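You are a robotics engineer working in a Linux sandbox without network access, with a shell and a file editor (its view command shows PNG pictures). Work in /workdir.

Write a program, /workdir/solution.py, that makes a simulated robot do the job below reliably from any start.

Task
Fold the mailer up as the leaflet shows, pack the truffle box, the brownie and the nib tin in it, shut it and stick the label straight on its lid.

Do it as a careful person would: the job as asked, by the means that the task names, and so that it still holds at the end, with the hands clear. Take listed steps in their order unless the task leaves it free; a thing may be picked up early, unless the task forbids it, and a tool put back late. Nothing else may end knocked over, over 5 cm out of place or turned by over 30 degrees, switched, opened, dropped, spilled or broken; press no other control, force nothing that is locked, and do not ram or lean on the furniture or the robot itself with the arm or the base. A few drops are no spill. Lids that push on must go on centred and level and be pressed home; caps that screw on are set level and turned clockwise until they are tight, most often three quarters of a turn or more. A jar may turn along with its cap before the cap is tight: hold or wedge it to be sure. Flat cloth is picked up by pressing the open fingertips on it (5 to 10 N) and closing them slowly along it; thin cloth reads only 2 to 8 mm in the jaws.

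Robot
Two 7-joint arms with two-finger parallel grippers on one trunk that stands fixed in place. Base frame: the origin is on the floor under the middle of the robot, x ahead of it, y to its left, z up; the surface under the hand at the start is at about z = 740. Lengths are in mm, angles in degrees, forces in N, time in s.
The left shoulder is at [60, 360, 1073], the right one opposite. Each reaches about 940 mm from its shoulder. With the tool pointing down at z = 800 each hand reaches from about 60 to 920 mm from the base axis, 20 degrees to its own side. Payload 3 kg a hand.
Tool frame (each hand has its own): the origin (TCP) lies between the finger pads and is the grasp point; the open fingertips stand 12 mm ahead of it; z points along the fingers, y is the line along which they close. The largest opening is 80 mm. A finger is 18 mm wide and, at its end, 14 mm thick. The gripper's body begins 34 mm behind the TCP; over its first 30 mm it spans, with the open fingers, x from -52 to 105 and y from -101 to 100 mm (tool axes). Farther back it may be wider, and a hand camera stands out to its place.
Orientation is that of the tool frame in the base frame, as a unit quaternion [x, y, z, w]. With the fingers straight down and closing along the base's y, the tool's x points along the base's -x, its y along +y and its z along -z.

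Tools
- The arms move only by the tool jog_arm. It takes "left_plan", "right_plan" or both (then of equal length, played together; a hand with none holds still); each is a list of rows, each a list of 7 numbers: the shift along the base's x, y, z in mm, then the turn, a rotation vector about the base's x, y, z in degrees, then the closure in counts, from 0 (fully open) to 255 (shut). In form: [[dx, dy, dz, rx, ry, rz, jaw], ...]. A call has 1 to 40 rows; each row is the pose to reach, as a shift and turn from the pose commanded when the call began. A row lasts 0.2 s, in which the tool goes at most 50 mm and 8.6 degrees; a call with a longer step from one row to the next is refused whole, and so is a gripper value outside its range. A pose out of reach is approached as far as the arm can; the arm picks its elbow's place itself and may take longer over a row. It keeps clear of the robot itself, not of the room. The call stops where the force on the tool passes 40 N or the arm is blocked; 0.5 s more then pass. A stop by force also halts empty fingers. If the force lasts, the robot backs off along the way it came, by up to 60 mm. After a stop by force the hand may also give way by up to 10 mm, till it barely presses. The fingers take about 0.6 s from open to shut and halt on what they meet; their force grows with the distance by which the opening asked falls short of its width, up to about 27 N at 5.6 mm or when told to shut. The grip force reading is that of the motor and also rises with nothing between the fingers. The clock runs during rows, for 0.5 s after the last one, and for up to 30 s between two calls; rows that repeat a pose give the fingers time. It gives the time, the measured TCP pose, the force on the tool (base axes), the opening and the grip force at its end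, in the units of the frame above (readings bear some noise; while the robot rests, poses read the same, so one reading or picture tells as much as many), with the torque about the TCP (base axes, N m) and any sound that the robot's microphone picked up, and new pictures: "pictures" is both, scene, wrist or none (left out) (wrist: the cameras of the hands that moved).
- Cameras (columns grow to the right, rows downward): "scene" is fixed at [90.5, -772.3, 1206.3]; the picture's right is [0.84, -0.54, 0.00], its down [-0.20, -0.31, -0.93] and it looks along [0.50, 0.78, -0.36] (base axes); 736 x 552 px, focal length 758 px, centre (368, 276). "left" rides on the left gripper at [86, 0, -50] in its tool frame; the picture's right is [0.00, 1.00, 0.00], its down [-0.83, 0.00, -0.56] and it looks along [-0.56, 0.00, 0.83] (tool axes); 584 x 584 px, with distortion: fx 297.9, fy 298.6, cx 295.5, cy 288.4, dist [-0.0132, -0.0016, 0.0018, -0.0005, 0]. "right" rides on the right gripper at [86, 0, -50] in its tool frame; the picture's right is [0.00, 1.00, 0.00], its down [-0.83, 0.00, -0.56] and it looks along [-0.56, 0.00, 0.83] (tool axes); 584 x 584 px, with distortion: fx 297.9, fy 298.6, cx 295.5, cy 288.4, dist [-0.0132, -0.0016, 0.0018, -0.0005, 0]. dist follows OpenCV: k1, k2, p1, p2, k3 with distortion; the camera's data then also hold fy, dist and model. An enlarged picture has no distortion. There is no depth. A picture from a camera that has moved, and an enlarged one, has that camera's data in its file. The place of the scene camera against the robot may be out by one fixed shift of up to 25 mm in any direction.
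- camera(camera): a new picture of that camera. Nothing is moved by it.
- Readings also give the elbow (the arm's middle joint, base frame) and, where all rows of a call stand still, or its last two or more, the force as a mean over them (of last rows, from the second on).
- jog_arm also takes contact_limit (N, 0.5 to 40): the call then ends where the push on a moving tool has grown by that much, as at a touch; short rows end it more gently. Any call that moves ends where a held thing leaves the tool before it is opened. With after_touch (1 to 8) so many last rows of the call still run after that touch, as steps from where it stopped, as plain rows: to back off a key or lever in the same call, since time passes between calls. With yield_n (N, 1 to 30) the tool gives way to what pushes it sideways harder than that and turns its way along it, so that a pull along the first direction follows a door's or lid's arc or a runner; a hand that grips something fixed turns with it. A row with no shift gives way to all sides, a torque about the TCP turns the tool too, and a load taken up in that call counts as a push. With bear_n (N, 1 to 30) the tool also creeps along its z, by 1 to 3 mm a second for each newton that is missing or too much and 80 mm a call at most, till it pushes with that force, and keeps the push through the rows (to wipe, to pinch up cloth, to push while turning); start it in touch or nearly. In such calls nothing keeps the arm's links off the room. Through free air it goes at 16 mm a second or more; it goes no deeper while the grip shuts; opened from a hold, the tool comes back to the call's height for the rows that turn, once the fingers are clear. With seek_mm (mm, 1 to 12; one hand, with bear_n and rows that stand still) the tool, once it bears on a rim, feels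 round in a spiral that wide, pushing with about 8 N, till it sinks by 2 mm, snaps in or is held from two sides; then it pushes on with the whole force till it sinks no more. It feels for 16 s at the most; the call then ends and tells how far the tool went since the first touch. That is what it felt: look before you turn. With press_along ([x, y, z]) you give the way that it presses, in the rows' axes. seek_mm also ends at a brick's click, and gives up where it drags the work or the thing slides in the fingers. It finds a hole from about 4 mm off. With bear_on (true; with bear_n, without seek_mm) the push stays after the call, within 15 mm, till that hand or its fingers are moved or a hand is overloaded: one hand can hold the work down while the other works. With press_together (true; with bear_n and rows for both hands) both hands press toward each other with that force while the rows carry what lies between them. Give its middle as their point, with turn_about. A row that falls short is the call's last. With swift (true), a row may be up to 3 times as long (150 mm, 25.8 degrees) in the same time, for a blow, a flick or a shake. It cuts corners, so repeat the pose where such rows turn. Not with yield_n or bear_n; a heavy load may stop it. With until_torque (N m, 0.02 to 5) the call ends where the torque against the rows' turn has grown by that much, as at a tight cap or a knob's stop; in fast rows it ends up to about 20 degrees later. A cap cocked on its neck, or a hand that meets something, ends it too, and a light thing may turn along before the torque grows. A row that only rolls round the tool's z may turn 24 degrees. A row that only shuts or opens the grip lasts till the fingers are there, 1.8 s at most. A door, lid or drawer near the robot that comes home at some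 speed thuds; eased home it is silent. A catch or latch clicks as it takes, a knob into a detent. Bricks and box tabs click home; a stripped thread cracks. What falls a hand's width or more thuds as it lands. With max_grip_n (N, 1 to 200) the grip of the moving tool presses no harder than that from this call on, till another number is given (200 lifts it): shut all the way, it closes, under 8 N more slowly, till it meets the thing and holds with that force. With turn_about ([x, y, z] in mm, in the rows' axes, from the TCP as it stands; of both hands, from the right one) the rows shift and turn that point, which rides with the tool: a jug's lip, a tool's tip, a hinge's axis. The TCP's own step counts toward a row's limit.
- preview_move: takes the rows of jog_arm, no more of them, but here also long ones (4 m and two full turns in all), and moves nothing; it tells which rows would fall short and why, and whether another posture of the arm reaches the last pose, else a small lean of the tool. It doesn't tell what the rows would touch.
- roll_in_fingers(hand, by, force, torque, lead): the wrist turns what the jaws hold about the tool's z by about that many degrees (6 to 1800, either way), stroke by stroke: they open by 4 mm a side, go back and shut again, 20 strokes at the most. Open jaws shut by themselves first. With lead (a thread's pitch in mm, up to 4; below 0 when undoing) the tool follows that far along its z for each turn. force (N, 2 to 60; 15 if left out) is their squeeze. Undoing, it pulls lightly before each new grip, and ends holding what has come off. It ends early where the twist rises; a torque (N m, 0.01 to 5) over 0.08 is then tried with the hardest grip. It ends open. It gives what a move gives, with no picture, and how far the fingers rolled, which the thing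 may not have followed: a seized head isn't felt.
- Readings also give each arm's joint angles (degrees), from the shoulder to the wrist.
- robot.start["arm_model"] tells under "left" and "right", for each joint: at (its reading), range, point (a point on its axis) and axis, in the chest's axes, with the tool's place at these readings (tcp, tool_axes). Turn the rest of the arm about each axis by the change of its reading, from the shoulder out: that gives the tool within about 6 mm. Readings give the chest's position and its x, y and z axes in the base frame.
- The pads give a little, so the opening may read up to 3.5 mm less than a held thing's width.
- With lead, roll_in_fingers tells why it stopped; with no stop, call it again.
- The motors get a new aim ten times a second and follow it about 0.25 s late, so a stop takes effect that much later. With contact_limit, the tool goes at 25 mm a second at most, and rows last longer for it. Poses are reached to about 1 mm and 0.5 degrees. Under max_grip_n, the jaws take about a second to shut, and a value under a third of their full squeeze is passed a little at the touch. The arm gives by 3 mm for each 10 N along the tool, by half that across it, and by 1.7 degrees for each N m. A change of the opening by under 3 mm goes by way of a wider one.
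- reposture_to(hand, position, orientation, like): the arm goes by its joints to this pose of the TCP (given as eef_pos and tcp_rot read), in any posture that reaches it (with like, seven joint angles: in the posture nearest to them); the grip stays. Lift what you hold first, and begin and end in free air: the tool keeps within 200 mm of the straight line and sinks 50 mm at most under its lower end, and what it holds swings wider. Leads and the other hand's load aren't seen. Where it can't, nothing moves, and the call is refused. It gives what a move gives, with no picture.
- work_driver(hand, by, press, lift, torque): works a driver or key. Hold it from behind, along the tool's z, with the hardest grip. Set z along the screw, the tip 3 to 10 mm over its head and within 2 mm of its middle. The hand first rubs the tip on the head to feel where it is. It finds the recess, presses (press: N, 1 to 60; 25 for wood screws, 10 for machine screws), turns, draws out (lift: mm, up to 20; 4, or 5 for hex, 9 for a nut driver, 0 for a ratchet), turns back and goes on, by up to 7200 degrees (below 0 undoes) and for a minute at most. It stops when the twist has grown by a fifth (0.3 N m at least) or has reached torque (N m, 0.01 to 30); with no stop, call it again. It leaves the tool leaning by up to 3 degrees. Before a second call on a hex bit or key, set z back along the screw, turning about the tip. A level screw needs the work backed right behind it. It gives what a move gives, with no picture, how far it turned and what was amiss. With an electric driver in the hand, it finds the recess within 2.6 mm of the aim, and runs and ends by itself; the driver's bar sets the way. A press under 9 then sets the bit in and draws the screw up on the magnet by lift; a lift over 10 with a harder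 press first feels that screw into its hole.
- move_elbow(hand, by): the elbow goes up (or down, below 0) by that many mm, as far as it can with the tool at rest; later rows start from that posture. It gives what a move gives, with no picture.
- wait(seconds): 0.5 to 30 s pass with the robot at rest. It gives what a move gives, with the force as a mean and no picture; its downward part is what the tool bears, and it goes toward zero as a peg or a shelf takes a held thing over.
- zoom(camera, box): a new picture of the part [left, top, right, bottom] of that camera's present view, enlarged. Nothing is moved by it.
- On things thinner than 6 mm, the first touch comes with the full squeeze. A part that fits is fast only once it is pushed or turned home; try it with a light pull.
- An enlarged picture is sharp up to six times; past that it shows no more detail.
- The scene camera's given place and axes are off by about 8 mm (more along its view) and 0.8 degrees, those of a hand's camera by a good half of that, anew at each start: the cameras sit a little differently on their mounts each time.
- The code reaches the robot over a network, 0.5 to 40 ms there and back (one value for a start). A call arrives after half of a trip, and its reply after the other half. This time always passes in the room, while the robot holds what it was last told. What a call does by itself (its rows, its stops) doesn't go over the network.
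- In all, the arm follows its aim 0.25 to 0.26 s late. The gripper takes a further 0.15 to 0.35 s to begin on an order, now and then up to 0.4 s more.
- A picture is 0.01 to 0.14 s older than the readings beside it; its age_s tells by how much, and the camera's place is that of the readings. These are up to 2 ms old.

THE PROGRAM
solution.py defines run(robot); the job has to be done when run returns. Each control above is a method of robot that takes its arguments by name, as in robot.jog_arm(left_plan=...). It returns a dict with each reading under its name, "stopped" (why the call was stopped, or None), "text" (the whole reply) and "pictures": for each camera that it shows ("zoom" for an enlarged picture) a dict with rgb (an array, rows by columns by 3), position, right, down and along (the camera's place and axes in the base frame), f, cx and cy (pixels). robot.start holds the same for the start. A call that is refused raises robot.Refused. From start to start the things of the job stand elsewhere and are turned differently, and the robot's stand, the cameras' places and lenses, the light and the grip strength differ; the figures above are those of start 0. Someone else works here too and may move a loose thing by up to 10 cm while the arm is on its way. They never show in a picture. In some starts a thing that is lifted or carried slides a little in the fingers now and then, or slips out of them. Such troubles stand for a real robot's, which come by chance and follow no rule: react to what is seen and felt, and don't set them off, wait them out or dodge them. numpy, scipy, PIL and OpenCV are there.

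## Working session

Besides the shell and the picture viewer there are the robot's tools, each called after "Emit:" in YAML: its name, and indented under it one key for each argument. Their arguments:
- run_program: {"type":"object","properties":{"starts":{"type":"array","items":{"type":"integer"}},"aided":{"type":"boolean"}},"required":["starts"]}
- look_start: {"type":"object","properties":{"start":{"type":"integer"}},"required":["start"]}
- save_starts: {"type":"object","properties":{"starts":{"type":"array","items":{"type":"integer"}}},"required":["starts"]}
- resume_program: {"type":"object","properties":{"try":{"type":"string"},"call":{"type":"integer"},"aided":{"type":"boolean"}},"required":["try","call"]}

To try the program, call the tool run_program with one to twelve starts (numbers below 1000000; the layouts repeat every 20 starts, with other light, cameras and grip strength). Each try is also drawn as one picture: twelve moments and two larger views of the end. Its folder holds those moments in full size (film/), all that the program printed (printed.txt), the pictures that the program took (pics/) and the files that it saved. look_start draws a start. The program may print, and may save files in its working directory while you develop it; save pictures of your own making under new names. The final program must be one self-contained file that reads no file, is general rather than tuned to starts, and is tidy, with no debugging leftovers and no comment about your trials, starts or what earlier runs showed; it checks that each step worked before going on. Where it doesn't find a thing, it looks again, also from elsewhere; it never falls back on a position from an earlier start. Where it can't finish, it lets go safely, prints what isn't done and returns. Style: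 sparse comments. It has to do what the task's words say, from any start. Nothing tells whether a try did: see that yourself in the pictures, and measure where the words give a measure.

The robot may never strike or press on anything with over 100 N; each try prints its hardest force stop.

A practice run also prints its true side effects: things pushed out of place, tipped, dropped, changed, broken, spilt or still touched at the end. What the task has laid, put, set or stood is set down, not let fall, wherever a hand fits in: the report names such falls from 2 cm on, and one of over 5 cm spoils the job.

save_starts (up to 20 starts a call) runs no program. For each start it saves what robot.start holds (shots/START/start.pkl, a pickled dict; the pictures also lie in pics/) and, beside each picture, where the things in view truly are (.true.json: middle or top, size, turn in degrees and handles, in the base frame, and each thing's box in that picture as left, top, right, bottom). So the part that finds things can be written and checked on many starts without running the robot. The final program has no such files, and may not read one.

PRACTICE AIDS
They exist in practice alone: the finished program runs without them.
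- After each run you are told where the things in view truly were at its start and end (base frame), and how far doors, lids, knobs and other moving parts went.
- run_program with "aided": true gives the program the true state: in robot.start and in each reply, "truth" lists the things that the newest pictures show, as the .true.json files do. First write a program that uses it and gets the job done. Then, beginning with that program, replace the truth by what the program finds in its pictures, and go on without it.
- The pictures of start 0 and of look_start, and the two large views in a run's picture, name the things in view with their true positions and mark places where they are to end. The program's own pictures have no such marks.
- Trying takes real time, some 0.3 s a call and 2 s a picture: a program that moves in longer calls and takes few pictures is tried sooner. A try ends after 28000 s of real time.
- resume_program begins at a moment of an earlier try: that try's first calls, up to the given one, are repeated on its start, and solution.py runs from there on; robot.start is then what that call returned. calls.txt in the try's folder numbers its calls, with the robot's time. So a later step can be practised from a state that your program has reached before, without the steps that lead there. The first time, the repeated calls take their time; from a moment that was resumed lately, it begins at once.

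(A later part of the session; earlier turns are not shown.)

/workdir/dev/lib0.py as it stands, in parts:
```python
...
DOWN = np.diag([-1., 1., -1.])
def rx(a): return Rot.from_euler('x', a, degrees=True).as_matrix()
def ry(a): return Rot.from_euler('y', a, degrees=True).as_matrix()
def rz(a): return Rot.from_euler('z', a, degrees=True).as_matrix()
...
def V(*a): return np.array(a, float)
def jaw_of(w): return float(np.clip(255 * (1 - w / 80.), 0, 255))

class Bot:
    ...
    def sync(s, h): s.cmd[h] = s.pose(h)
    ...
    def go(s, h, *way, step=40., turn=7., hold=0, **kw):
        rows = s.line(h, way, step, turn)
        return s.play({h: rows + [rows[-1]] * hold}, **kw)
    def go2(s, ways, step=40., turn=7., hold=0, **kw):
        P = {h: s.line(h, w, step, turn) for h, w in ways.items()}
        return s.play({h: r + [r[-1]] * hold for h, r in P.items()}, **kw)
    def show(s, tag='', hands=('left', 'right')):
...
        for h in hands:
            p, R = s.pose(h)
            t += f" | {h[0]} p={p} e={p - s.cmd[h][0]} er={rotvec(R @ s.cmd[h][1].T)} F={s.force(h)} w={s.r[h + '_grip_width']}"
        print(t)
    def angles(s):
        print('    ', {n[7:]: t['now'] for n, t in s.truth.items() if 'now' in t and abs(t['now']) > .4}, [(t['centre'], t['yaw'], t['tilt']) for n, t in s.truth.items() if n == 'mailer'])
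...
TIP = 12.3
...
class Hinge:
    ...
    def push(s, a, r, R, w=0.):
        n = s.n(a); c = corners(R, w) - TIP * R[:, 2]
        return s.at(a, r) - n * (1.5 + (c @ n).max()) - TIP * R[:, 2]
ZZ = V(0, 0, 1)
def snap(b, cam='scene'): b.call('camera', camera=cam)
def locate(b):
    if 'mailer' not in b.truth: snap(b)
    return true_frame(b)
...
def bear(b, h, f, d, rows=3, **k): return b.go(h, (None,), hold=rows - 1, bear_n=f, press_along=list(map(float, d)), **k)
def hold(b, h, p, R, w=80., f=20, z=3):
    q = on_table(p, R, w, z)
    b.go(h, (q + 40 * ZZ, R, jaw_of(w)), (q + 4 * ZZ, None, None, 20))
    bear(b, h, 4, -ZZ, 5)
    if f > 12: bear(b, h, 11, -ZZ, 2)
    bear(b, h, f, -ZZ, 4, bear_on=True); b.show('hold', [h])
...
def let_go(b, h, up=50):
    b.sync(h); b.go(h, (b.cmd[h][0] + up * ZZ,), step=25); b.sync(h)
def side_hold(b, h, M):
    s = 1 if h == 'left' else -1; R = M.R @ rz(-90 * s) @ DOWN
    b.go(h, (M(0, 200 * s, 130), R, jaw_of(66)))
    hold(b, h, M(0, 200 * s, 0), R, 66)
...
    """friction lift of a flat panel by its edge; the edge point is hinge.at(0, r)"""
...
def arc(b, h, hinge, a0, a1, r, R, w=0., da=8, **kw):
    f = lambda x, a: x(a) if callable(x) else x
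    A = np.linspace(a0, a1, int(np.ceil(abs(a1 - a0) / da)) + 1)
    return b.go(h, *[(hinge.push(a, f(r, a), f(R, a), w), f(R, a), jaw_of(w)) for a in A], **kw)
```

```bash
cd /workdir; ls; ls dev runs; cat dev/lib0.py
```

```text
L
dev
pics
runs
shots
solution.py
start0
dev:
e1.py
e2.py
e3.py
e4.py
e5.py
kin.py
lib0.py
mont.py
steps.py

runs:
002_start0
003_start0
004_start19
005_start19
006_start19
007_start19
008_start19
009_start19
010_start19
011_start19
012_start19
013_start19
014_start19
015_start19
016_start19
017_start19
018_start19
019_start19
020_start19
021_start19
022_start19
023_start19
024_start19
025_start19
026_start19
027_start19
import numpy as np, json, pickle, time
from scipy.spatial.transform import Rotation as Rot
np.set_printoptions(precision=1, suppress=True, linewidth=200)
DOWN = np.diag([-1., 1., -1.])
def rx(a): return Rot.from_euler('x', a, degrees=True).as_matrix()
def ry(a): return Rot.from_euler('y', a, degrees=True).as_matrix()
def rz(a): return Rot.from_euler('z', a, degrees=True).as_matrix()
def rotvec(M): return np.degrees(Rot.from_matrix(M).as_rotvec())
def rotmat(v): return Rot.from_rotvec(np.radians(v)).as_matrix()
def V(*a): return np.array(a, float)
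def jaw_of(w): return float(np.clip(255 * (1 - w / 80.), 0, 255))

class Bot:
    def __init__(s, robot):
        s.robot = robot; s.cmd = {}; s.jaw = {}; s.n = 0
        s.take(robot.start, False)
        for h in ('left', 'right'):
            s.cmd[h] = s.pose(h)
            w = s.r[h + '_grip_width']
            s.jaw[h] = 255 if w < 6 else 0 if w > 78 else jaw_of(w)
    def take(s, r, count=True):
        s.n += count
        if 'left_eef_pos' in r: s.r = r
        if r.get('truth'): s.truth = {t['name']: t for t in r['truth']}
        return r
    def pose(s, h): return V(*s.r[h + '_eef_pos']), Rot.from_quat(s.r[h + '_tcp_rot']).as_matrix()
    def force(s, h): return V(*s.r[h + '_contact_force'])
    def sync(s, h): s.cmd[h] = s.pose(h)
    def call(s, name, **k):
        r = s.take(getattr(s.robot, name)(**k))
        if r.get('stopped'): print(f'  !![{s.n}]', r['stopped'])
        for l in r['text'].split('\n'):
            if 'sound' in l or 'hear' in l: print(f'  ~~[{s.n}]', l)
        return r
    def play(s, paths, **kw):
        """paths: hand -> list of (p, R, jaw), one a row"""
        n = max(len(p) for p in paths.values())
        paths = {h: p + [p[-1]] * (n - len(p)) for h, p in paths.items()}
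        pics = kw.pop('pictures', None)
        for i in range(0, n, 40):
            a = dict(kw)
            if pics and i + 40 >= n: a['pictures'] = pics
            for h, path in paths.items():
                p0, R0 = s.cmd[h]
                a[h + '_plan'] = [[*map(float, p - p0), *map(float, rotvec(R @ R0.T)), int(round(j))] for p, R, j in path[i:i + 40]]
            r = s.call('jog_arm', **a)
            for h, path in paths.items():
                p, R, j = path[min(i + 39, n - 1)]
                s.jaw[h] = j
                short = np.linalg.norm(s.pose(h)[0] - p) > 9 or np.linalg.norm(rotvec(s.pose(h)[1] @ R.T)) > 5
                if short and not r['stopped'] and 'bear_n' not in kw: print(f'  !![{s.n}] short', h, p, s.pose(h)[0] - p, rotvec(s.pose(h)[1] @ R.T), s.force(h), r['text'].split('\n')[0][:150])
                s.cmd[h] = s.pose(h) if r['stopped'] or short or 'bear_n' in kw else (p, R)
            if r['stopped']: break
        return r
    def line(s, h, way, step=40., turn=7., start=None):
        p0, R0, j0 = start or (*s.cmd[h], s.jaw[h]); out = []
        for w in way:
            p = p0 if w[0] is None else V(*w[0]); R = R0 if len(w) < 2 or w[1] is None else w[1]
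            j = j0 if len(w) < 3 or w[2] is None else w[2]
            st = w[3] if len(w) > 3 else step
            v = rotvec(R @ R0.T)
            n = max(1, int(np.ceil(max(np.linalg.norm(p - p0) / st, np.linalg.norm(v) / turn) - 1e-6)))
            out += [(p0 + (p - p0) * k / n, rotmat(v * k / n) @ R0, j) for k in range(1, n + 1)]
            p0, R0, j0 = p, R, j
        return out
    def go(s, h, *way, step=40., turn=7., hold=0, **kw):
        rows = s.line(h, way, step, turn)
        return s.play({h: rows + [rows[-1]] * hold}, **kw)
    def go2(s, ways, step=40., turn=7., hold=0, **kw):
        P = {h: s.line(h, w, step, turn) for h, w in ways.items()}
        return s.play({h: r + [r[-1]] * hold for h, r in P.items()}, **kw)
    def show(s, tag='', hands=('left', 'right')):
        t = f"[{s.n}] {tag} t={s.r['clock']:.1f}"
        for h in hands:
            p, R = s.pose(h)
            t += f" | {h[0]} p={p} e={p - s.cmd[h][0]} er={rotvec(R @ s.cmd[h][1].T)} F={s.force(h)} w={s.r[h + '_grip_width']}"
        print(t)
    def angles(s):
        print('    ', {n[7:]: t['now'] for n, t in s.truth.items() if 'now' in t and abs(t['now']) > .4}, [(t['centre'], t['yaw'], t['tilt']) for n, t in s.truth.items() if n == 'mailer'])
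    def fix(s, h, p=None, R=None, n=2):
        for _ in range(n):
            q, Q = s.pose(h)
            p = s.cmd[h][0] if p is None else p; R = s.cmd[h][1] if R is None else R
            if np.linalg.norm(q - p) < .6: break
            s.sync(h); s.go(h, (p, R), hold=1)
        s.sync(h)
class Frame:
    def __init__(s, c, yaw): s.c = V(c[0], c[1], 740); s.R = rz(yaw); s.yaw = yaw
    def __call__(s, u, v, z): return s.c + s.R @ V(u, v, z)
    def inv(s, p): return s.R.T @ (p - s.c)
def true_frame(b):
    m = b.truth['mailer']; return Frame(m['centre'], m['yaw'] + 90)
_log = open('log.txt', 'w')
import builtins
def print(*a): builtins.print(*[round(float(x), 2) if isinstance(x, (float, np.floating)) else x for x in a], file=_log, flush=True)
def preview(b, tg):
    a = {}
    for h, (p, R) in tg.items():
        p0, R0 = b.cmd[h]
        a[h + '_plan'] = [[*map(float, p - p0), *map(float, rotvec(R @ R0.T)), int(b.jaw[h])]]
    return b.call('preview_move', **a)
TIP = 12.3
def corners(R, w=0.):
    return np.array([R @ V(x, y * (w / 2 + 14), TIP) for x in (-8.8, 8.8) for y in (-1, 1)])
def on_table(p, R, w=0., z=0.):
    """TCP over p such that the lowest corner is z above the table"""
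    return V(p[0], p[1], 740 + z - corners(R, w)[:, 2].min())
class Hinge:
    def __init__(s, H, e0, n0): s.H, s.e0, s.n0 = H, e0, n0
    def e(s, a): a = np.radians(a); return s.e0 * np.cos(a) + s.n0 * np.sin(a)
    def n(s, a): return s.e(a + 90)
    def at(s, a, r): return s.H + r * s.e(a)
    def push(s, a, r, R, w=0.):
        n = s.n(a); c = corners(R, w) - TIP * R[:, 2]
        return s.at(a, r) - n * (1.5 + (c @ n).max()) - TIP * R[:, 2]
ZZ = V(0, 0, 1)
def snap(b, cam='scene'): b.call('camera', camera=cam)
def locate(b):
    if 'mailer' not in b.truth: snap(b)
    return true_frame(b)
def place(b, h, p, R, tol=.3, n=3):
    """nudge the command until the measured pose is p"""
    for _ in range(n):
        e = p - b.pose(h)[0]
        if abs(e[2]) < tol and np.linalg.norm(e) < 4 * tol: break
        b.sync(h); b.go(h, (p, R), hold=1)
    b.sync(h)
def bear(b, h, f, d, rows=3, **k): return b.go(h, (None,), hold=rows - 1, bear_n=f, press_along=list(map(float, d)), **k)
def hold(b, h, p, R, w=80., f=20, z=3):
    q = on_table(p, R, w, z)
    b.go(h, (q + 40 * ZZ, R, jaw_of(w)), (q + 4 * ZZ, None, None, 20))
    bear(b, h, 4, -ZZ, 5)
    if f > 12: bear(b, h, 11, -ZZ, 2)
    bear(b, h, f, -ZZ, 4, bear_on=True); b.show('hold', [h])
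def holding(b, h): return b.force(h)[2] > 12
def let_go(b, h, up=50):
    b.sync(h); b.go(h, (b.cmd[h][0] + up * ZZ,), step=25); b.sync(h)
def side_hold(b, h, M):
    s = 1 if h == 'left' else -1; R = M.R @ rz(-90 * s) @ DOWN
    b.go(h, (M(0, 200 * s, 130), R, jaw_of(66)))
    hold(b, h, M(0, 200 * s, 0), R, 66)
def lift(b, h, hinge, r, R, w, steps, gap=5., a0=0, z=.6):
    """friction lift of a flat panel by its edge; the edge point is hinge.at(0, r)"""
    inward = -hinge.e0; c = corners(R, w)
    low = c[c[:, 2] < c[:, 2].min() + .5]; low = low[low @ inward > (low @ inward).max() - .5].mean(0)
    q = hinge.at(0, r + gap) - low; q[2] = 740 + z - low[2]; j = jaw_of(w)
    b.go(h, (q + 30 * ZZ, R, j), (q + 2.5 * ZZ, None, None, 15))
    place(b, h, q, R)
    r1 = bear(b, h, 4, inward, 6); b.show('edge', [h])
    if r1['stopped'] or (b.pose(h)[0] - q) @ inward > gap + 8: return False
    for f in np.arange(7.5, steps[0][1] + 1, 3.5):
        if bear(b, h, min(f, steps[0][1]), inward, 2)['stopped']: return False
    out = []
    for a, push in steps:
        p = b.cmd[h][0]; d = hinge.at(a, r) - hinge.at(a0, r)
        r1 = b.play({h: [(p + d * k, R, j) for k in (.5, 1, 1)]}, bear_n=push, press_along=list(-hinge.e((a + a0) / 2))); a0 = a
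        f = b.force(h); out.append((a, round(float(f @ hinge.e(a)), 1), round(float(-f @ hinge.n(a)), 1)))
        ok = not r1['stopped'] and out[-1][1] > push / 3
        if not ok: break
    print('lift', ok, out); b.angles()
    return ok
def arc(b, h, hinge, a0, a1, r, R, w=0., da=8, **kw):
    f = lambda x, a: x(a) if callable(x) else x
    A = np.linspace(a0, a1, int(np.ceil(abs(a1 - a0) / da)) + 1)
    return b.go(h, *[(hinge.push(a, f(r, a), f(R, a), w), f(R, a), jaw_of(w)) for a in A], **kw)
```

```bash
cd /workdir; cat dev/steps.py
```

```text
def start_front(b):
    M = locate(b); U, W, Z = M.R.T
    RL = M.R @ ry(48) @ DOWN; RR = M.R @ DOWN
    b.go2({'left': [(M(35, 0, 120), RL, 0)], 'right': [(M(-135, -220, 200), RR, 130)]})
    hold(b, 'left', M(35, 0, 0), RL)
    b.go('right', (M(-135, -200, 70), RR, 130), (M(-135, 0, 70),))
    for _ in range(5):
        M = locate(b)
        if not holding(b, 'left'): hold(b, 'left', M(35, 0, 0), RL)
        if lift(b, 'right', Hinge(M(-56.5, 0, 1.5), -U, Z), 60, RR, 39, [(a, 11) for a in (7, 15, 23, 32, 42, 52)]): break
        b.go('right', (M(-140, 0, 60),)); b.sync('right')
    b.go('right', (M(-140, 0, 75),), (M(-140, -220, 150),)); b.sync('right')
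    let_go(b, 'left')
def raise_back(b):
    M = locate(b); U, W, Z = M.R.T
    RL = M.R @ ry(-20) @ DOWN
    hold(b, 'left', M(-30, 35, 0), RL)
    RW = M.R @ rz(-24) @ rx(22) @ rz(90) @ DOWN
    b.go('right', (M(100, -220, 200), RW, 255))
    for _ in range(5):
        M = locate(b); B = Hinge(M(56.5, -103, 1.5), U, Z)
        if not holding(b, 'left'): hold(b, 'left', M(-30, 35, 0), RL)
        ok = lift(b, 'right', B, 158, RW, 0, [(4, 8), (9, 8), (15, 7), (22, 6), (29, 5), (35, 5)])
        b.go('right', (b.cmd['right'][0] + 15 * ZZ * (not ok),), (M(245, -112, 70),), step=15); b.angles(); b.sync('right')
        if ok and lift(b, 'right', B, 158, RW, 0, [(12, 5), (20, 5), (29, 4), (38, 4), (48, 4), (58, 4)], a0=6, z=2, gap=7): break
    B = Hinge(M(56.5, -110, 1.5), U, Z)
    Rf = lambda a: M.R @ rz(np.interp(a, [58, 85], [-24, 0])) @ rx(np.interp(a, [58, 85], [22, 28])) @ rz(90) @ DOWN
    rr = lambda a: np.interp(a, [58, 90], [147, 138])
    arc(b, 'right', B, 64, 126, rr, Rf, da=5, hold=1); b.show('126'); b.angles()
    arc(b, 'right', B, 120, 40, 138, Rf(90)); b.angles()
    b.sync('left'); b.go('left', (M(-45, 35, 60),), (M(-45, 200, 130),)); b.sync('left')
    side_hold(b, 'left', M); b.angles()
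    M = locate(b); b.sync('right')
    B = Hinge(M(56.5, -112, 1.5), U, Z); R = Rf(90)
    arc(b, 'right', B, 45, 130, 138, R, da=6); b.show('130', ['right']); b.angles()
    arc(b, 'right', B, 130, 170, 138, R, da=5, hold=1); b.show('170', ['right'])
    snap(b); b.angles()
    arc(b, 'right', B, 160, 60, 138, R)
    b.go('right', (M(110, -220, 150),)); snap(b); b.angles()
def raise_front(b):
    M = locate(b); U, W, Z = M.R.T
    R = M.R @ ry(-28) @ DOWN; F = Hinge(M(-56.5, 30, 1.5), -U, Z)
    b.go('right', (M(-150, -220, 130), R, jaw_of(39)), (M(-150, 30, 80),), (M(-140, 30, 20),))
    b.go('right', (M(-122, 30, 20),), (M(-105, 30, 28),), step=8); b.show('in', ['right']); b.angles()
    arc(b, 'right', F, 55, 130, 46, R, 39); b.show('130', ['right']); b.angles()
    arc(b, 'right', F, 130, 165, 46, R, 39, da=5, hold=1); b.show('165', ['right']); snap(b); b.angles()
    arc(b, 'right', F, 160, 60, 46, R, 39)
    b.go('right', (M(-130, 30, 100),), (M(-130, -200, 140),)); snap(b); b.angles()
def drag(b, h, c, yaw, f=6):
    M = locate(b); T = Frame(c, yaw)
    hold(b, h, M(0, 0, 0), M.R @ DOWN, f=f)
    p, R = b.cmd[h]
    b.go(h, (p + T.c - M.c, T.R @ M.R.T @ R), step=3, turn=3, bear_n=f, press_along=[0, 0, -1]); b.show('dragged', [h]); b.angles()
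    let_go(b, h)
```

View /tmp/leaf.png

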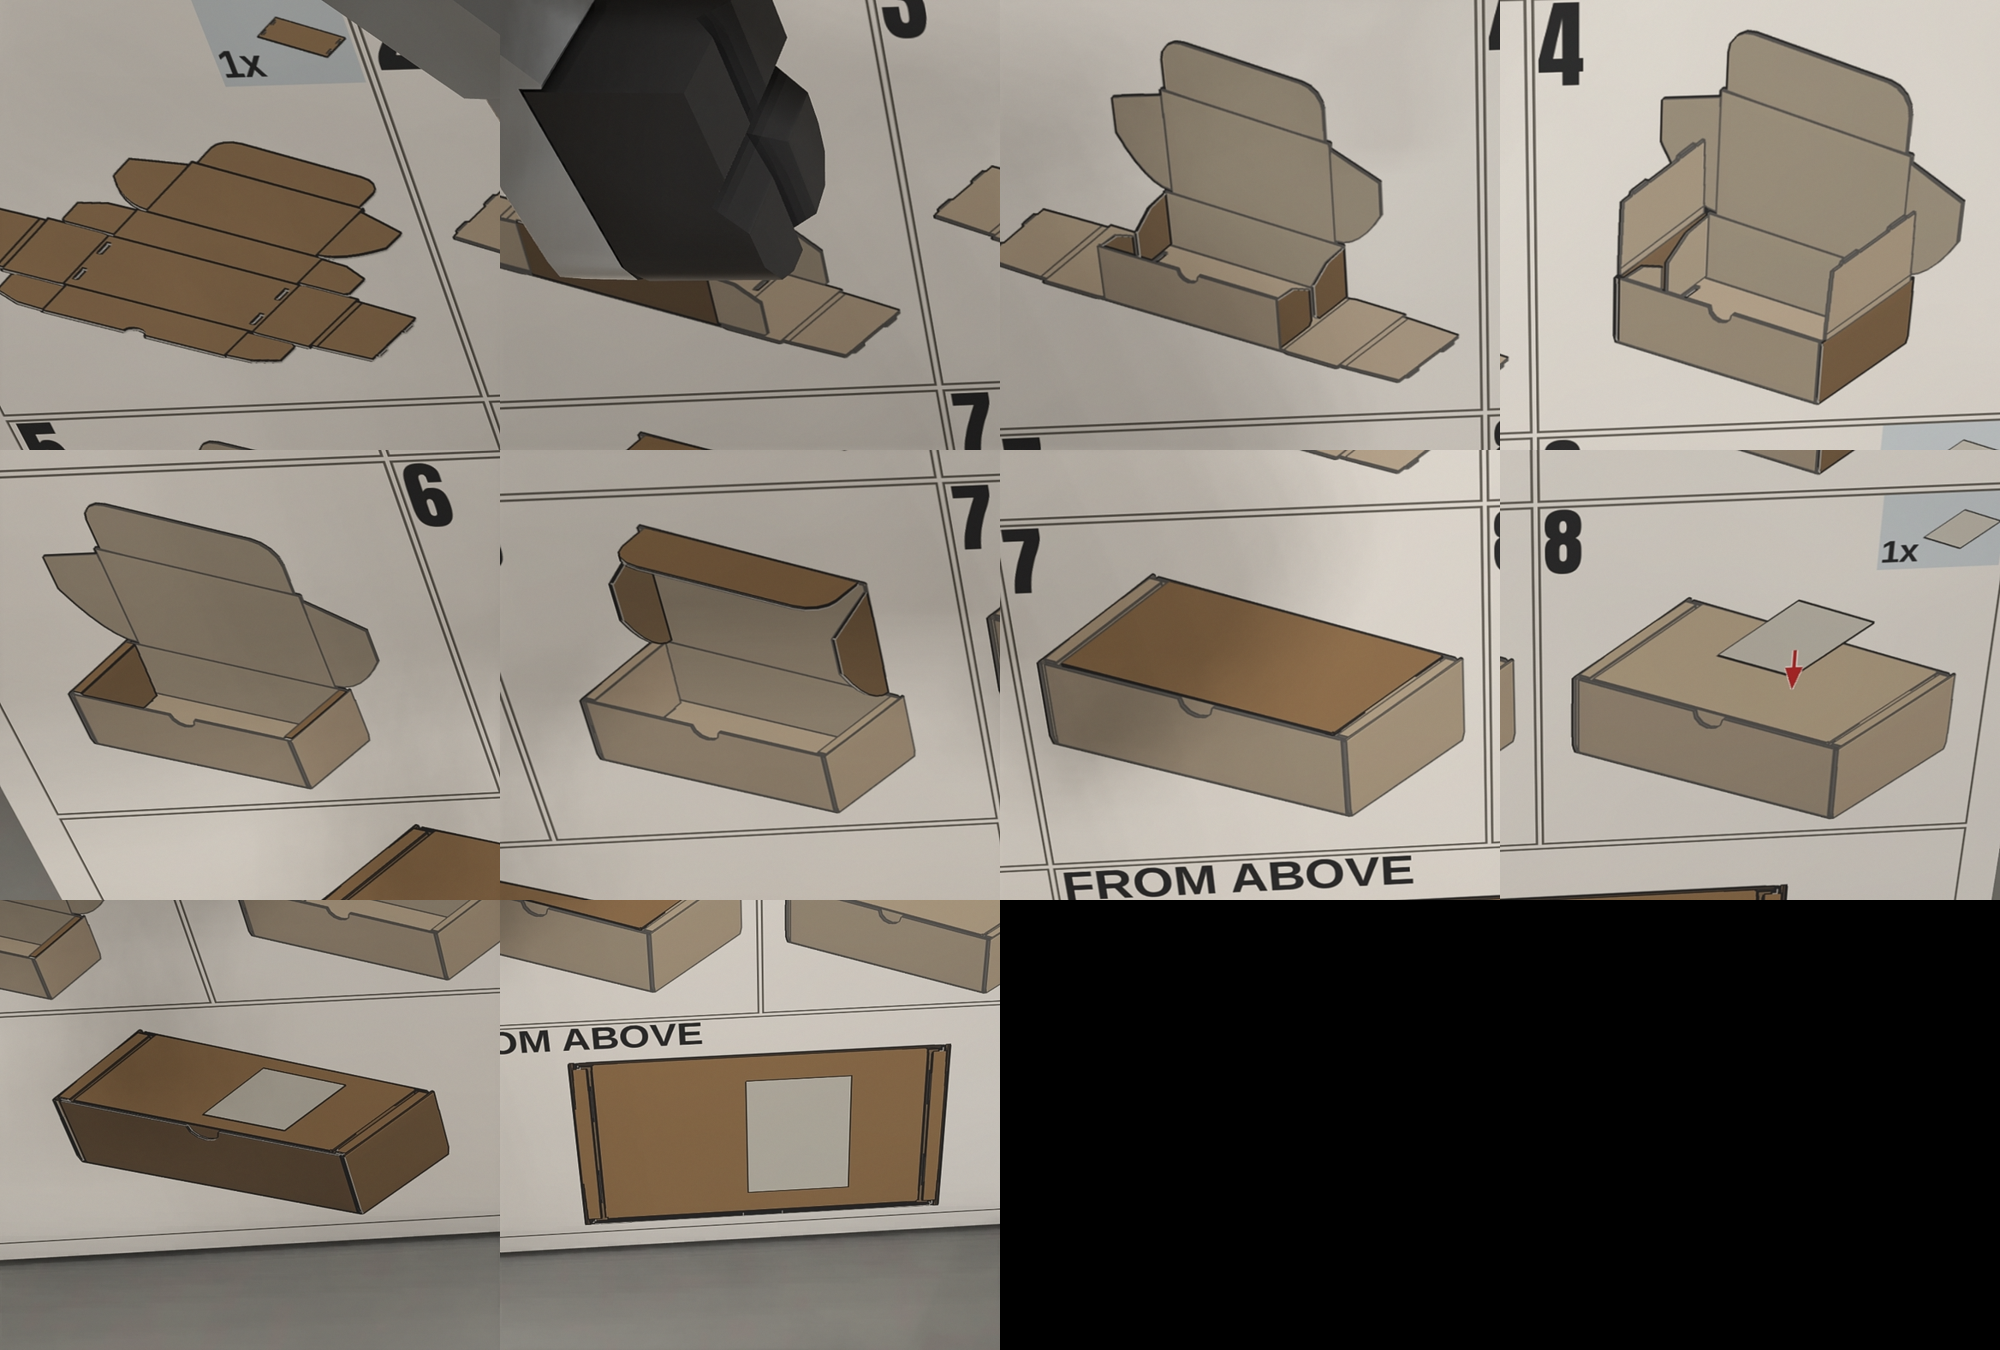

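View /workdir/start0/pics/000_scene.png

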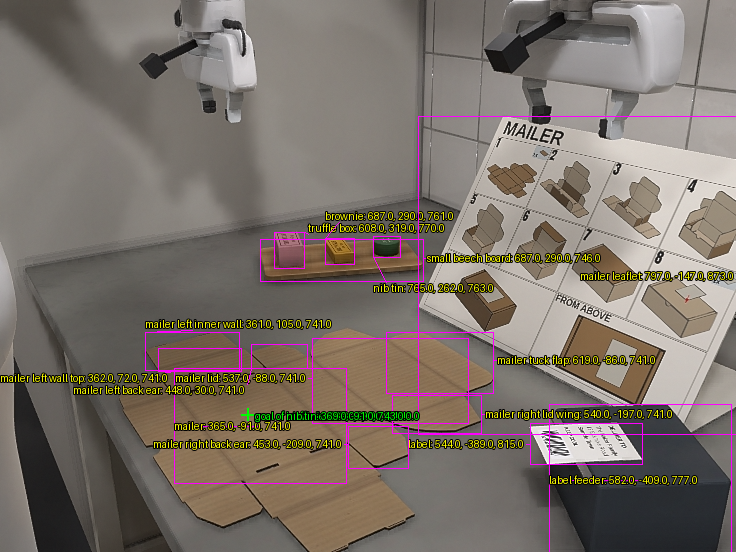

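```bash
cd /workdir; cat dev/e5.py; cat dev/e4.py | head -80; ls runs/022_start19 runs/022_start19/film; cat shots/19/pics/*scene*.true.json | head -c 5000
```

```text
def run(robot):
    b = Bot(robot)
    b.go2({'left': [([500, 200, 950],)], 'right': [([420, -330, 960],)]})
    M = locate(b)
    hold(b, 'left', M(0, 0, 0), M.R @ DOWN, f=6)
    for f, st_, d, yaw, be in ((10, 2, V(20, 0, 0), 0, 1), (15, 1, V(0, -15, 0), 0, 1), (6, 1, V(0, 15, 0), 0, 1), (10, 4, V(0, -20, 0), 0, 1), (10, 2, V(0, 0, 0), 12, 1), (10, 2, V(10, 10, 0), -6, 0)):
        bear(b, 'left', f, -ZZ); p, R = b.cmd['left']; M0 = locate(b)
        kw = dict(bear_n=f, press_along=[0, 0, -1]) if be else {}
        b.go('left', (p + d, rz(yaw) @ R), step=st_, turn=st_, **kw); M1 = locate(b)
        print('drag', f, st_, d, yaw, '->', M1.c - M0.c, M1.yaw - M0.yaw, b.pose('left')[0] - p, b.force('left'))
    let_go(b, 'left')
    M = locate(b); U, W, Z = M.R.T
    RL = M.R @ ry(48) @ DOWN; RR = M.R @ DOWN
    b.go2({'left': [(M(35, 0, 120), RL, 0)], 'right': [(M(-135, -220, 200), RR, 130)]})
    hold(b, 'left', M(35, 0, 0), RL)
    b.go('right', (M(-135, -200, 70), RR, 130), (M(-135, 0, 70),))
    for _ in range(5):
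        M = locate(b)
        if not holding(b, 'left'): hold(b, 'left', M(35, 0, 0), RL)
        if lift(b, 'right', Hinge(M(-56.5, 0, 1.5), -U, Z), 60, RR, 39, [(a, 11) for a in (8, 17, 27, 38, 52)], z=.4): break
        b.go('right', (M(-140, 0, 60),)); b.sync('right')
    M = locate(b)
    R = M.R @ ry(-28) @ DOWN; F = Hinge(M(-56.5, 0, 1.5), -U, Z)
    b.go('right', (M(-150, 0, 70), R), (M(-140, 0, 20),), (M(-122, 0, 20), None, None, 8), (M(-105, 0, 28), None, None, 8))
    def st(tag):
        b.call('wait', seconds=1)
        f = V(*b.r['right_mean force']); t = b.truth['mailer front wall']['now']
        print(tag, t, 'M', -f @ F.n(t) * .046, 'N', f @ F.e(t), b.truth.get('mailer right front ear', {}).get('now'))
    arc(b, 'right', F, 55, 120, 46, R, 39); st('120')
    for a in (128, 134, 140, 146, 130, 115, 100, 85, 60, 85, 100, 115, 130):
        b.go('right', (F.push(a, 46, R, 39),), step=5); st(f'at {a}')
    for k in range(2):
        arc(b, 'right', F, 130, 146, 46, R, 39); st('fold'); arc(b, 'right', F, 140, 60, 46, R, 39); st('rest'); arc(b, 'right', F, 60, 130, 46, R, 39)
    arc(b, 'right', F, 130, 146, 46, R, 39); st('fold'); b.call('wait', seconds=30); st('dwell')
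    arc(b, 'right', F, 140, 60, 46, R, 39); st('rest')
    R = M.R @ ry(-20) @ DOWN
    b.go('right', (M(-100, 0, 90), R), (M(-55, 0, 90),), (M(-50, 0, 60),))
    for u in (-60, -68, -76, -84, -50):
        b.go('right', (M(u, 0, 58),), step=6); st(f'out {u}')
def run(robot):
    b = Bot(robot)
    start_front(b); raise_back(b); raise_front(b)
runs/022_start19:
calls.txt
film
film.png
log.txt
pics
printed.txt
solution.py

runs/022_start19/film:
00_0s.png
01_11s.png
02_23s.png
03_34s.png
04_44s.png
05_56s.png
06_72s.png
07_85s.png
08_96s.png
09_108s.png
10_114s.png
11_120s.png
{"time_s": 0.0, "things": [{"name": "mailer", "centre": [503.0, 12.0, 741.0], "size": [196.0, 113.0, 3.0], "yaw": -96.0, "tilt": 0, "foot_top_z": [740.0, 743.0], "box": [134, 385, 299, 456]}, {"name": "truffle box", "centre": [825.0, 437.0, 770.0], "size": [40.0, 76.0, 36.0], "yaw": -135.0, "tilt": 0, "foot_top_z": [752.0, 788.0], "box": [221, 288, 267, 312]}, {"name": "mailer inside", "top": [507.0, 11.0, 743.0], "size": [152.0, 86.0], "yaw": -96.0}, {"name": "brownie", "centre": [765.0, 377.0, 761.0], "size": [34.0, 78.0, 18.0], "yaw": -132.0, "tilt": 0, "foot_top_z": [752.0, 770.0], "box": [209, 308, 258, 322]}, {"name": "nib tin", "centre": [706.0, 319.0, 763.0], "size": [45.0, 45.0, 22.0], "yaw": -45.0, "tilt": 0, "foot_top_z": [752.0, 774.0], "box": [208, 315, 237, 335]}, {"name": "label", "centre": [711.0, -360.0, 815.0], "size": [56.0, 80.0, 0.0], "yaw": -76.0, "tilt": 0, "foot_top_z": [814.0, 816.0], "box": [561, 375, 646, 409]}, {"name": "mailer right outer wall", "centre": [489.0, -116.0, 741.0], "moves": "turns", "axis": [-0.99, 0.11, 0.0], "pivot": [492.0, -86.0, 741.0], "now": -0.0, "shut_open": [90.0, 0.0], "box": [201, 430, 331, 478]}, {"name": "mailer right wall top", "centre": [485.0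, -150.0, 741.0], "moves": "turns", "axis": [-0.99, 0.11, 0.0], "pivot": [485.0, -146.0, 741.0], "now": 0.0, "shut_open": [90.0, 0.0], "box": [231, 448, 330, 479]}, {"name": "mailer right front ear", "centre": [405.0, -98.0, 741.0], "handles": [[406.0, -118.0, 741.0]], "moves": "turns", "axis": [-0.99, 0.11, 0.0], "pivot": [405.0, -73.0, 741.0], "now": -0.0, "shut_open": [90.0, 0.0], "box": [142, 454, 217, 485]}, {"name": "mailer right back ear", "centre": [575.0, -117.0, 741.0], "handles": [[569.0, -136.0, 741.0]], "moves": "turns", "axis": [-0.99, 0.11, 0.0], "pivot": [580.0, -92.0, 741.0], "now": 0.0, "shut_open": [90.0, 0.0], "box": [300, 418, 357, 444]}, {"name": "mailer right inner wall", "centre": [481.0, -183.0, 741.0], "handles": [[479.0, -205.0, 741.0]], "moves": "turns", "axis": [-0.99, 0.11, 0.0], "pivot": [485.0, -153.0, 741.0], "now": 0.0, "shut_open": [90.0, 0.0], "box": [234, 450, 363, 502]}, {"name": "mailer front wall", "centre": [417.0, 21.0, 741.0], "moves": "turns", "axis": [0.11, 0.99, 0.0], "pivot": [447.0, 18.0, 741.0], "now": 0.0, "shut_open": [90.0, 0.0], "box": [82, 402, 199, 470]}, {"name": "mailer back wall", "centre": [590.0, 2.0, 741.0], "moves": "turns", "axis": [-0.11, -0.99, 0.0], "pivot": [559.0, 6.0, 741.0], "now": -0.0, "shut_open": [90.0, 0.0], "box": [222, 377, 344, 430]}, {"name": "mailer left inner wall", "centre": [524.0, 207.0, 741.0], "handles": [[527.0, 229.0, 741.0]], "moves": "turns", "axis": [0.99, -0.11, 0.0], "pivot": [521.0, 177.0, 741.0], "now": 0.0, "shut_open": [90.0, 0.0], "box": [106, 363, 197, 387]}, {"name": "mailer left wall top", "centre": [521.0, 174.0, 741.0], "moves": "turns", "axis": [0.99, -0.11, 0.0], "pivot": [520.0, 170.0, 741.0], "now": 0.0, "shut_open": [90.0, 0.0], "box": [117, 373, 198, 388]}, {"name":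 "mailer right lid wing", "centre": [663.0, -116.0, 741.0], "handles": [[672.0, -139.0, 741.0]], "moves": "turns", "axis": [-0.99, 0.11, 0.0], "pivot": [663.0, -93.0, 741.0], "now": 0.0, "shut_open": [90.0, 0.0], "box": [342, 398, 426, 422]}]}
```

```bash
cd /workdir/dev
cat > steps.py <<'E'
SIDE = {'left': 1, 'right': -1}
OTHER = {'left': 'right', 'right': 'left'}
def start_front(b):
    M = locate(b); U, W, Z = M.R.T
    RL = M.R @ ry(48) @ DOWN; RR = M.R @ DOWN
    b.go2({'left': [(M(35, 0, 120), RL, 0)], 'right': [(M(-135, -220, 200), RR, 130)]})
    hold(b, 'left', M(35, 0, 0), RL)
    b.go('right', (M(-135, -200, 70), RR, 130), (M(-135, 0, 70),))
    for _ in range(5):
        M = locate(b)
        if not holding(b, 'left'): hold(b, 'left', M(35, 0, 0), RL)
        if lift(b, 'right', Hinge(M(-56.5, 0, 1.5), -U, Z), 60, RR, 39, [(a, 11) for a in (8, 17, 27, 38, 52)], z=.4): break
        b.go('right', (M(-140, 0, 60),)); b.sync('right')
    b.go('right', (M(-140, 0, 75),), (M(-140, -220, 150),)); b.sync('right')
    let_go(b, 'left')
def raise_back(b):
    M = locate(b); U, W, Z = M.R.T
    RL = M.R @ ry(-20) @ DOWN
    hold(b, 'left', M(-30, 35, 0), RL)
    RW = M.R @ rz(-24) @ rx(22) @ rz(90) @ DOWN
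    b.go('right', (M(100, -220, 200), RW, 255))
    for _ in range(5):
        M = locate(b); B = Hinge(M(56.5, -103, 1.5), U, Z)
        if not holding(b, 'left'): hold(b, 'left', M(-30, 35, 0), RL)
        ok = lift(b, 'right', B, 158, RW, 0, [(4, 8), (9, 8), (15, 7), (22, 6), (29, 5), (35, 5)])
        b.go('right', (b.cmd['right'][0] + 15 * ZZ * (not ok),), (M(245, -112, 70),), step=15); b.angles(); b.sync('right')
        if ok and lift(b, 'right', B, 158, RW, 0, [(12, 5), (20, 5), (29, 4), (38, 4), (48, 4), (58, 4)], a0=6, z=2, gap=7): break
    B = Hinge(M(56.5, -110, 1.5), U, Z)
    Rf = lambda a: M.R @ rz(np.interp(a, [58, 85], [-24, 0])) @ rx(np.interp(a, [58, 85], [22, 28])) @ rz(90) @ DOWN
    rr = lambda a: np.interp(a, [58, 90], [147, 138])
    arc(b, 'right', B, 64, 126, rr, Rf, da=5, hold=1); b.show('126'); b.angles()
    arc(b, 'right', B, 120, 40, 138, Rf(90)); b.angles()
    b.go('right', (M(150, -220, 150),))
    b.sync('left'); b.go('left', (M(-45, 35, 60),), (M(-45, 200, 130),)); b.sync('left')
    M = locate(b)
    side_hold(b, 'left', M); b.angles()
def raise_front(b):
    M = locate(b); U, W, Z = M.R.T
    R = M.R @ ry(-28) @ DOWN; F = Hinge(M(-56.5, 30, 1.5), -U, Z)
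    b.go('right', (M(-150, -220, 130), R, jaw_of(39)), (M(-150, 30, 80),), (M(-140, 30, 20),))
    b.go('right', (M(-122, 30, 20),), (M(-105, 30, 28),), step=8); b.show('in', ['right']); b.angles()
    arc(b, 'right', F, 55, 130, 46, R, 39); b.show('130', ['right']); b.angles()
    arc(b, 'right', F, 130, 155, 46, R, 39, da=5, hold=1); b.show('155', ['right']); snap(b); b.angles()
    arc(b, 'right', F, 150, 60, 46, R, 39)
    b.go('right', (M(-130, 30, 100),), (M(-130, -200, 140),)); snap(b); b.angles()
    let_go(b, 'left', 120)
def pinch_front(b, h, M, press=13):
    s = SIDE[h]; R = M.R @ rx(-15 * s) @ rz(-90 * s) @ DOWN
    b.go(h, (M(-62, 75 * s, 130), R, jaw_of(56)), (M(-62, 55 * s, 47),), (M(-56.5, 55 * s, 47), R, 255, 2), hold=3)
    bear(b, h, 5, -ZZ, 3); bear(b, h, press, -ZZ, 4, bear_on=True); b.show('pinch', [h]); b.angles()
def tcp_for(P, R, y=0.): return P - R @ V(0, y, TIP)
def ears(b, h, M):
    s = SIDE[h]; U, W, Z = M.R.T
    R = M.R @ rx(-45 * s) @ rz(90 * s) @ DOWN
    E = Hinge(M(-56.5, 94.7 * s, 44), s * W, U)
    b.go(h, (M(-85, 200 * s, 140), R, 255), (E.push(-20, 38, R) + 25 * s * W,))
    arc(b, h, E, -20, 165, 37, R, da=12, hold=1); b.show('front ear', [h]); snap(b); b.angles()
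    arc(b, h, E, 150, 70, 40, R, da=20)
    R = M.R @ rx(-60 * s) @ rz(90 * s) @ DOWN
    T = lambda u, v, z: (tcp_for(M(u, v * s, z), R), R)
    b.go(h, T(0, 175, 45), T(110, 175, 28), T(110, 130, 26)); b.show('behind', [h]); b.angles()
    b.go(h, T(75, 130, 26), T(55, 124, 30), T(40, 114, 35), step=10, hold=1); b.show('back ear 1', [h]); snap(b); b.angles()
    b.go(h, T(50, 150, 35), T(45, 200, 60), step=15); snap(b); b.angles()
    R = M.R @ DOWN; w = 48
    T = lambda u, v, z: (M(u, (v + 38) * s, z + TIP), R, jaw_of(w))
    b.go(h, T(45, 175, 80), T(45, 152, 24))
    b.go(h, T(45, 140, 24), T(40, 125, 28), T(35, 105, 32), T(33, 85, 32), T(38, 68, 30), step=8, hold=1); b.show('back ear 2', [h]); snap(b); b.angles()
    b.go(h, T(33, 90, 32), T(33, 150, 40), step=15); snap(b); b.angles()
def side_wall(b, h, M):
    s = SIDE[h]; U, W, Z = M.R.T; R = M.R @ DOWN; w = 48
    T = lambda v, z, j=jaw_of(w): (M(0, (v + 38) * s, z + TIP), R, j)
    A = Hinge(M(0, 98 * s, 1.5), s * W, Z)
    for _ in range(4):
        b.go(h, T(235, 60))
        if lift(b, h, A, 128, R, w, [(a, 4) for a in (5, 11, 18, 26, 35, 45, 55)], z=.4): break
    edge = lambda a: (99.5 + 128 * np.cos(np.radians(a)), 128 * np.sin(np.radians(a)) - 18)
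    b.go(h, *[T(*edge(a)) for a in (58, 66, 74, 82, 90)], step=12); b.show('up', [h]); snap(b); b.angles()
    roll = lambda g: (98.5 - 48 * np.sin(np.radians(g)), 66 + 45 * np.cos(np.radians(g)))
    b.go(h, *[T(*roll(g)) for g in range(15, 91, 15)], step=12); b.show('over', [h]); snap(b); b.angles()
    b.go(h, T(43, 50), T(43, 22), step=8); b.show('down', [h]); snap(b); b.angles()
    for o in (34, 22, 12, 0):
        b.go(h, (M(0, (min(104, 98 + o / 2) - o / 2 if o > 12 else 94.7) * s, 22 + TIP), R, jaw_of(o)), hold=2); b.show(f'shut {o}', [h]); b.angles()
    snap(b)
    b.go(h, (None, None, jaw_of(24)), hold=3); b.show('open', [h]); b.angles()
    b.go(h, (M(0, 95 * s, 120),), (M(0, 220 * s, 150),), pictures='both'); b.angles()
E
cat > e6.py <<'E'
def run(robot):
    b = Bot(robot)
    start_front(b); raise_back(b); raise_front(b)
    print('=== walls done', b.n)
    M = locate(b); pinch_front(b, 'right', M)
    M = locate(b); ears(b, 'left', M)
    print('=== ears done', b.n)
    M = locate(b); side_wall(b, 'left', M)
E
cat lib0.py steps.py e6.py > ../solution.py
```

```text
(no output)
```

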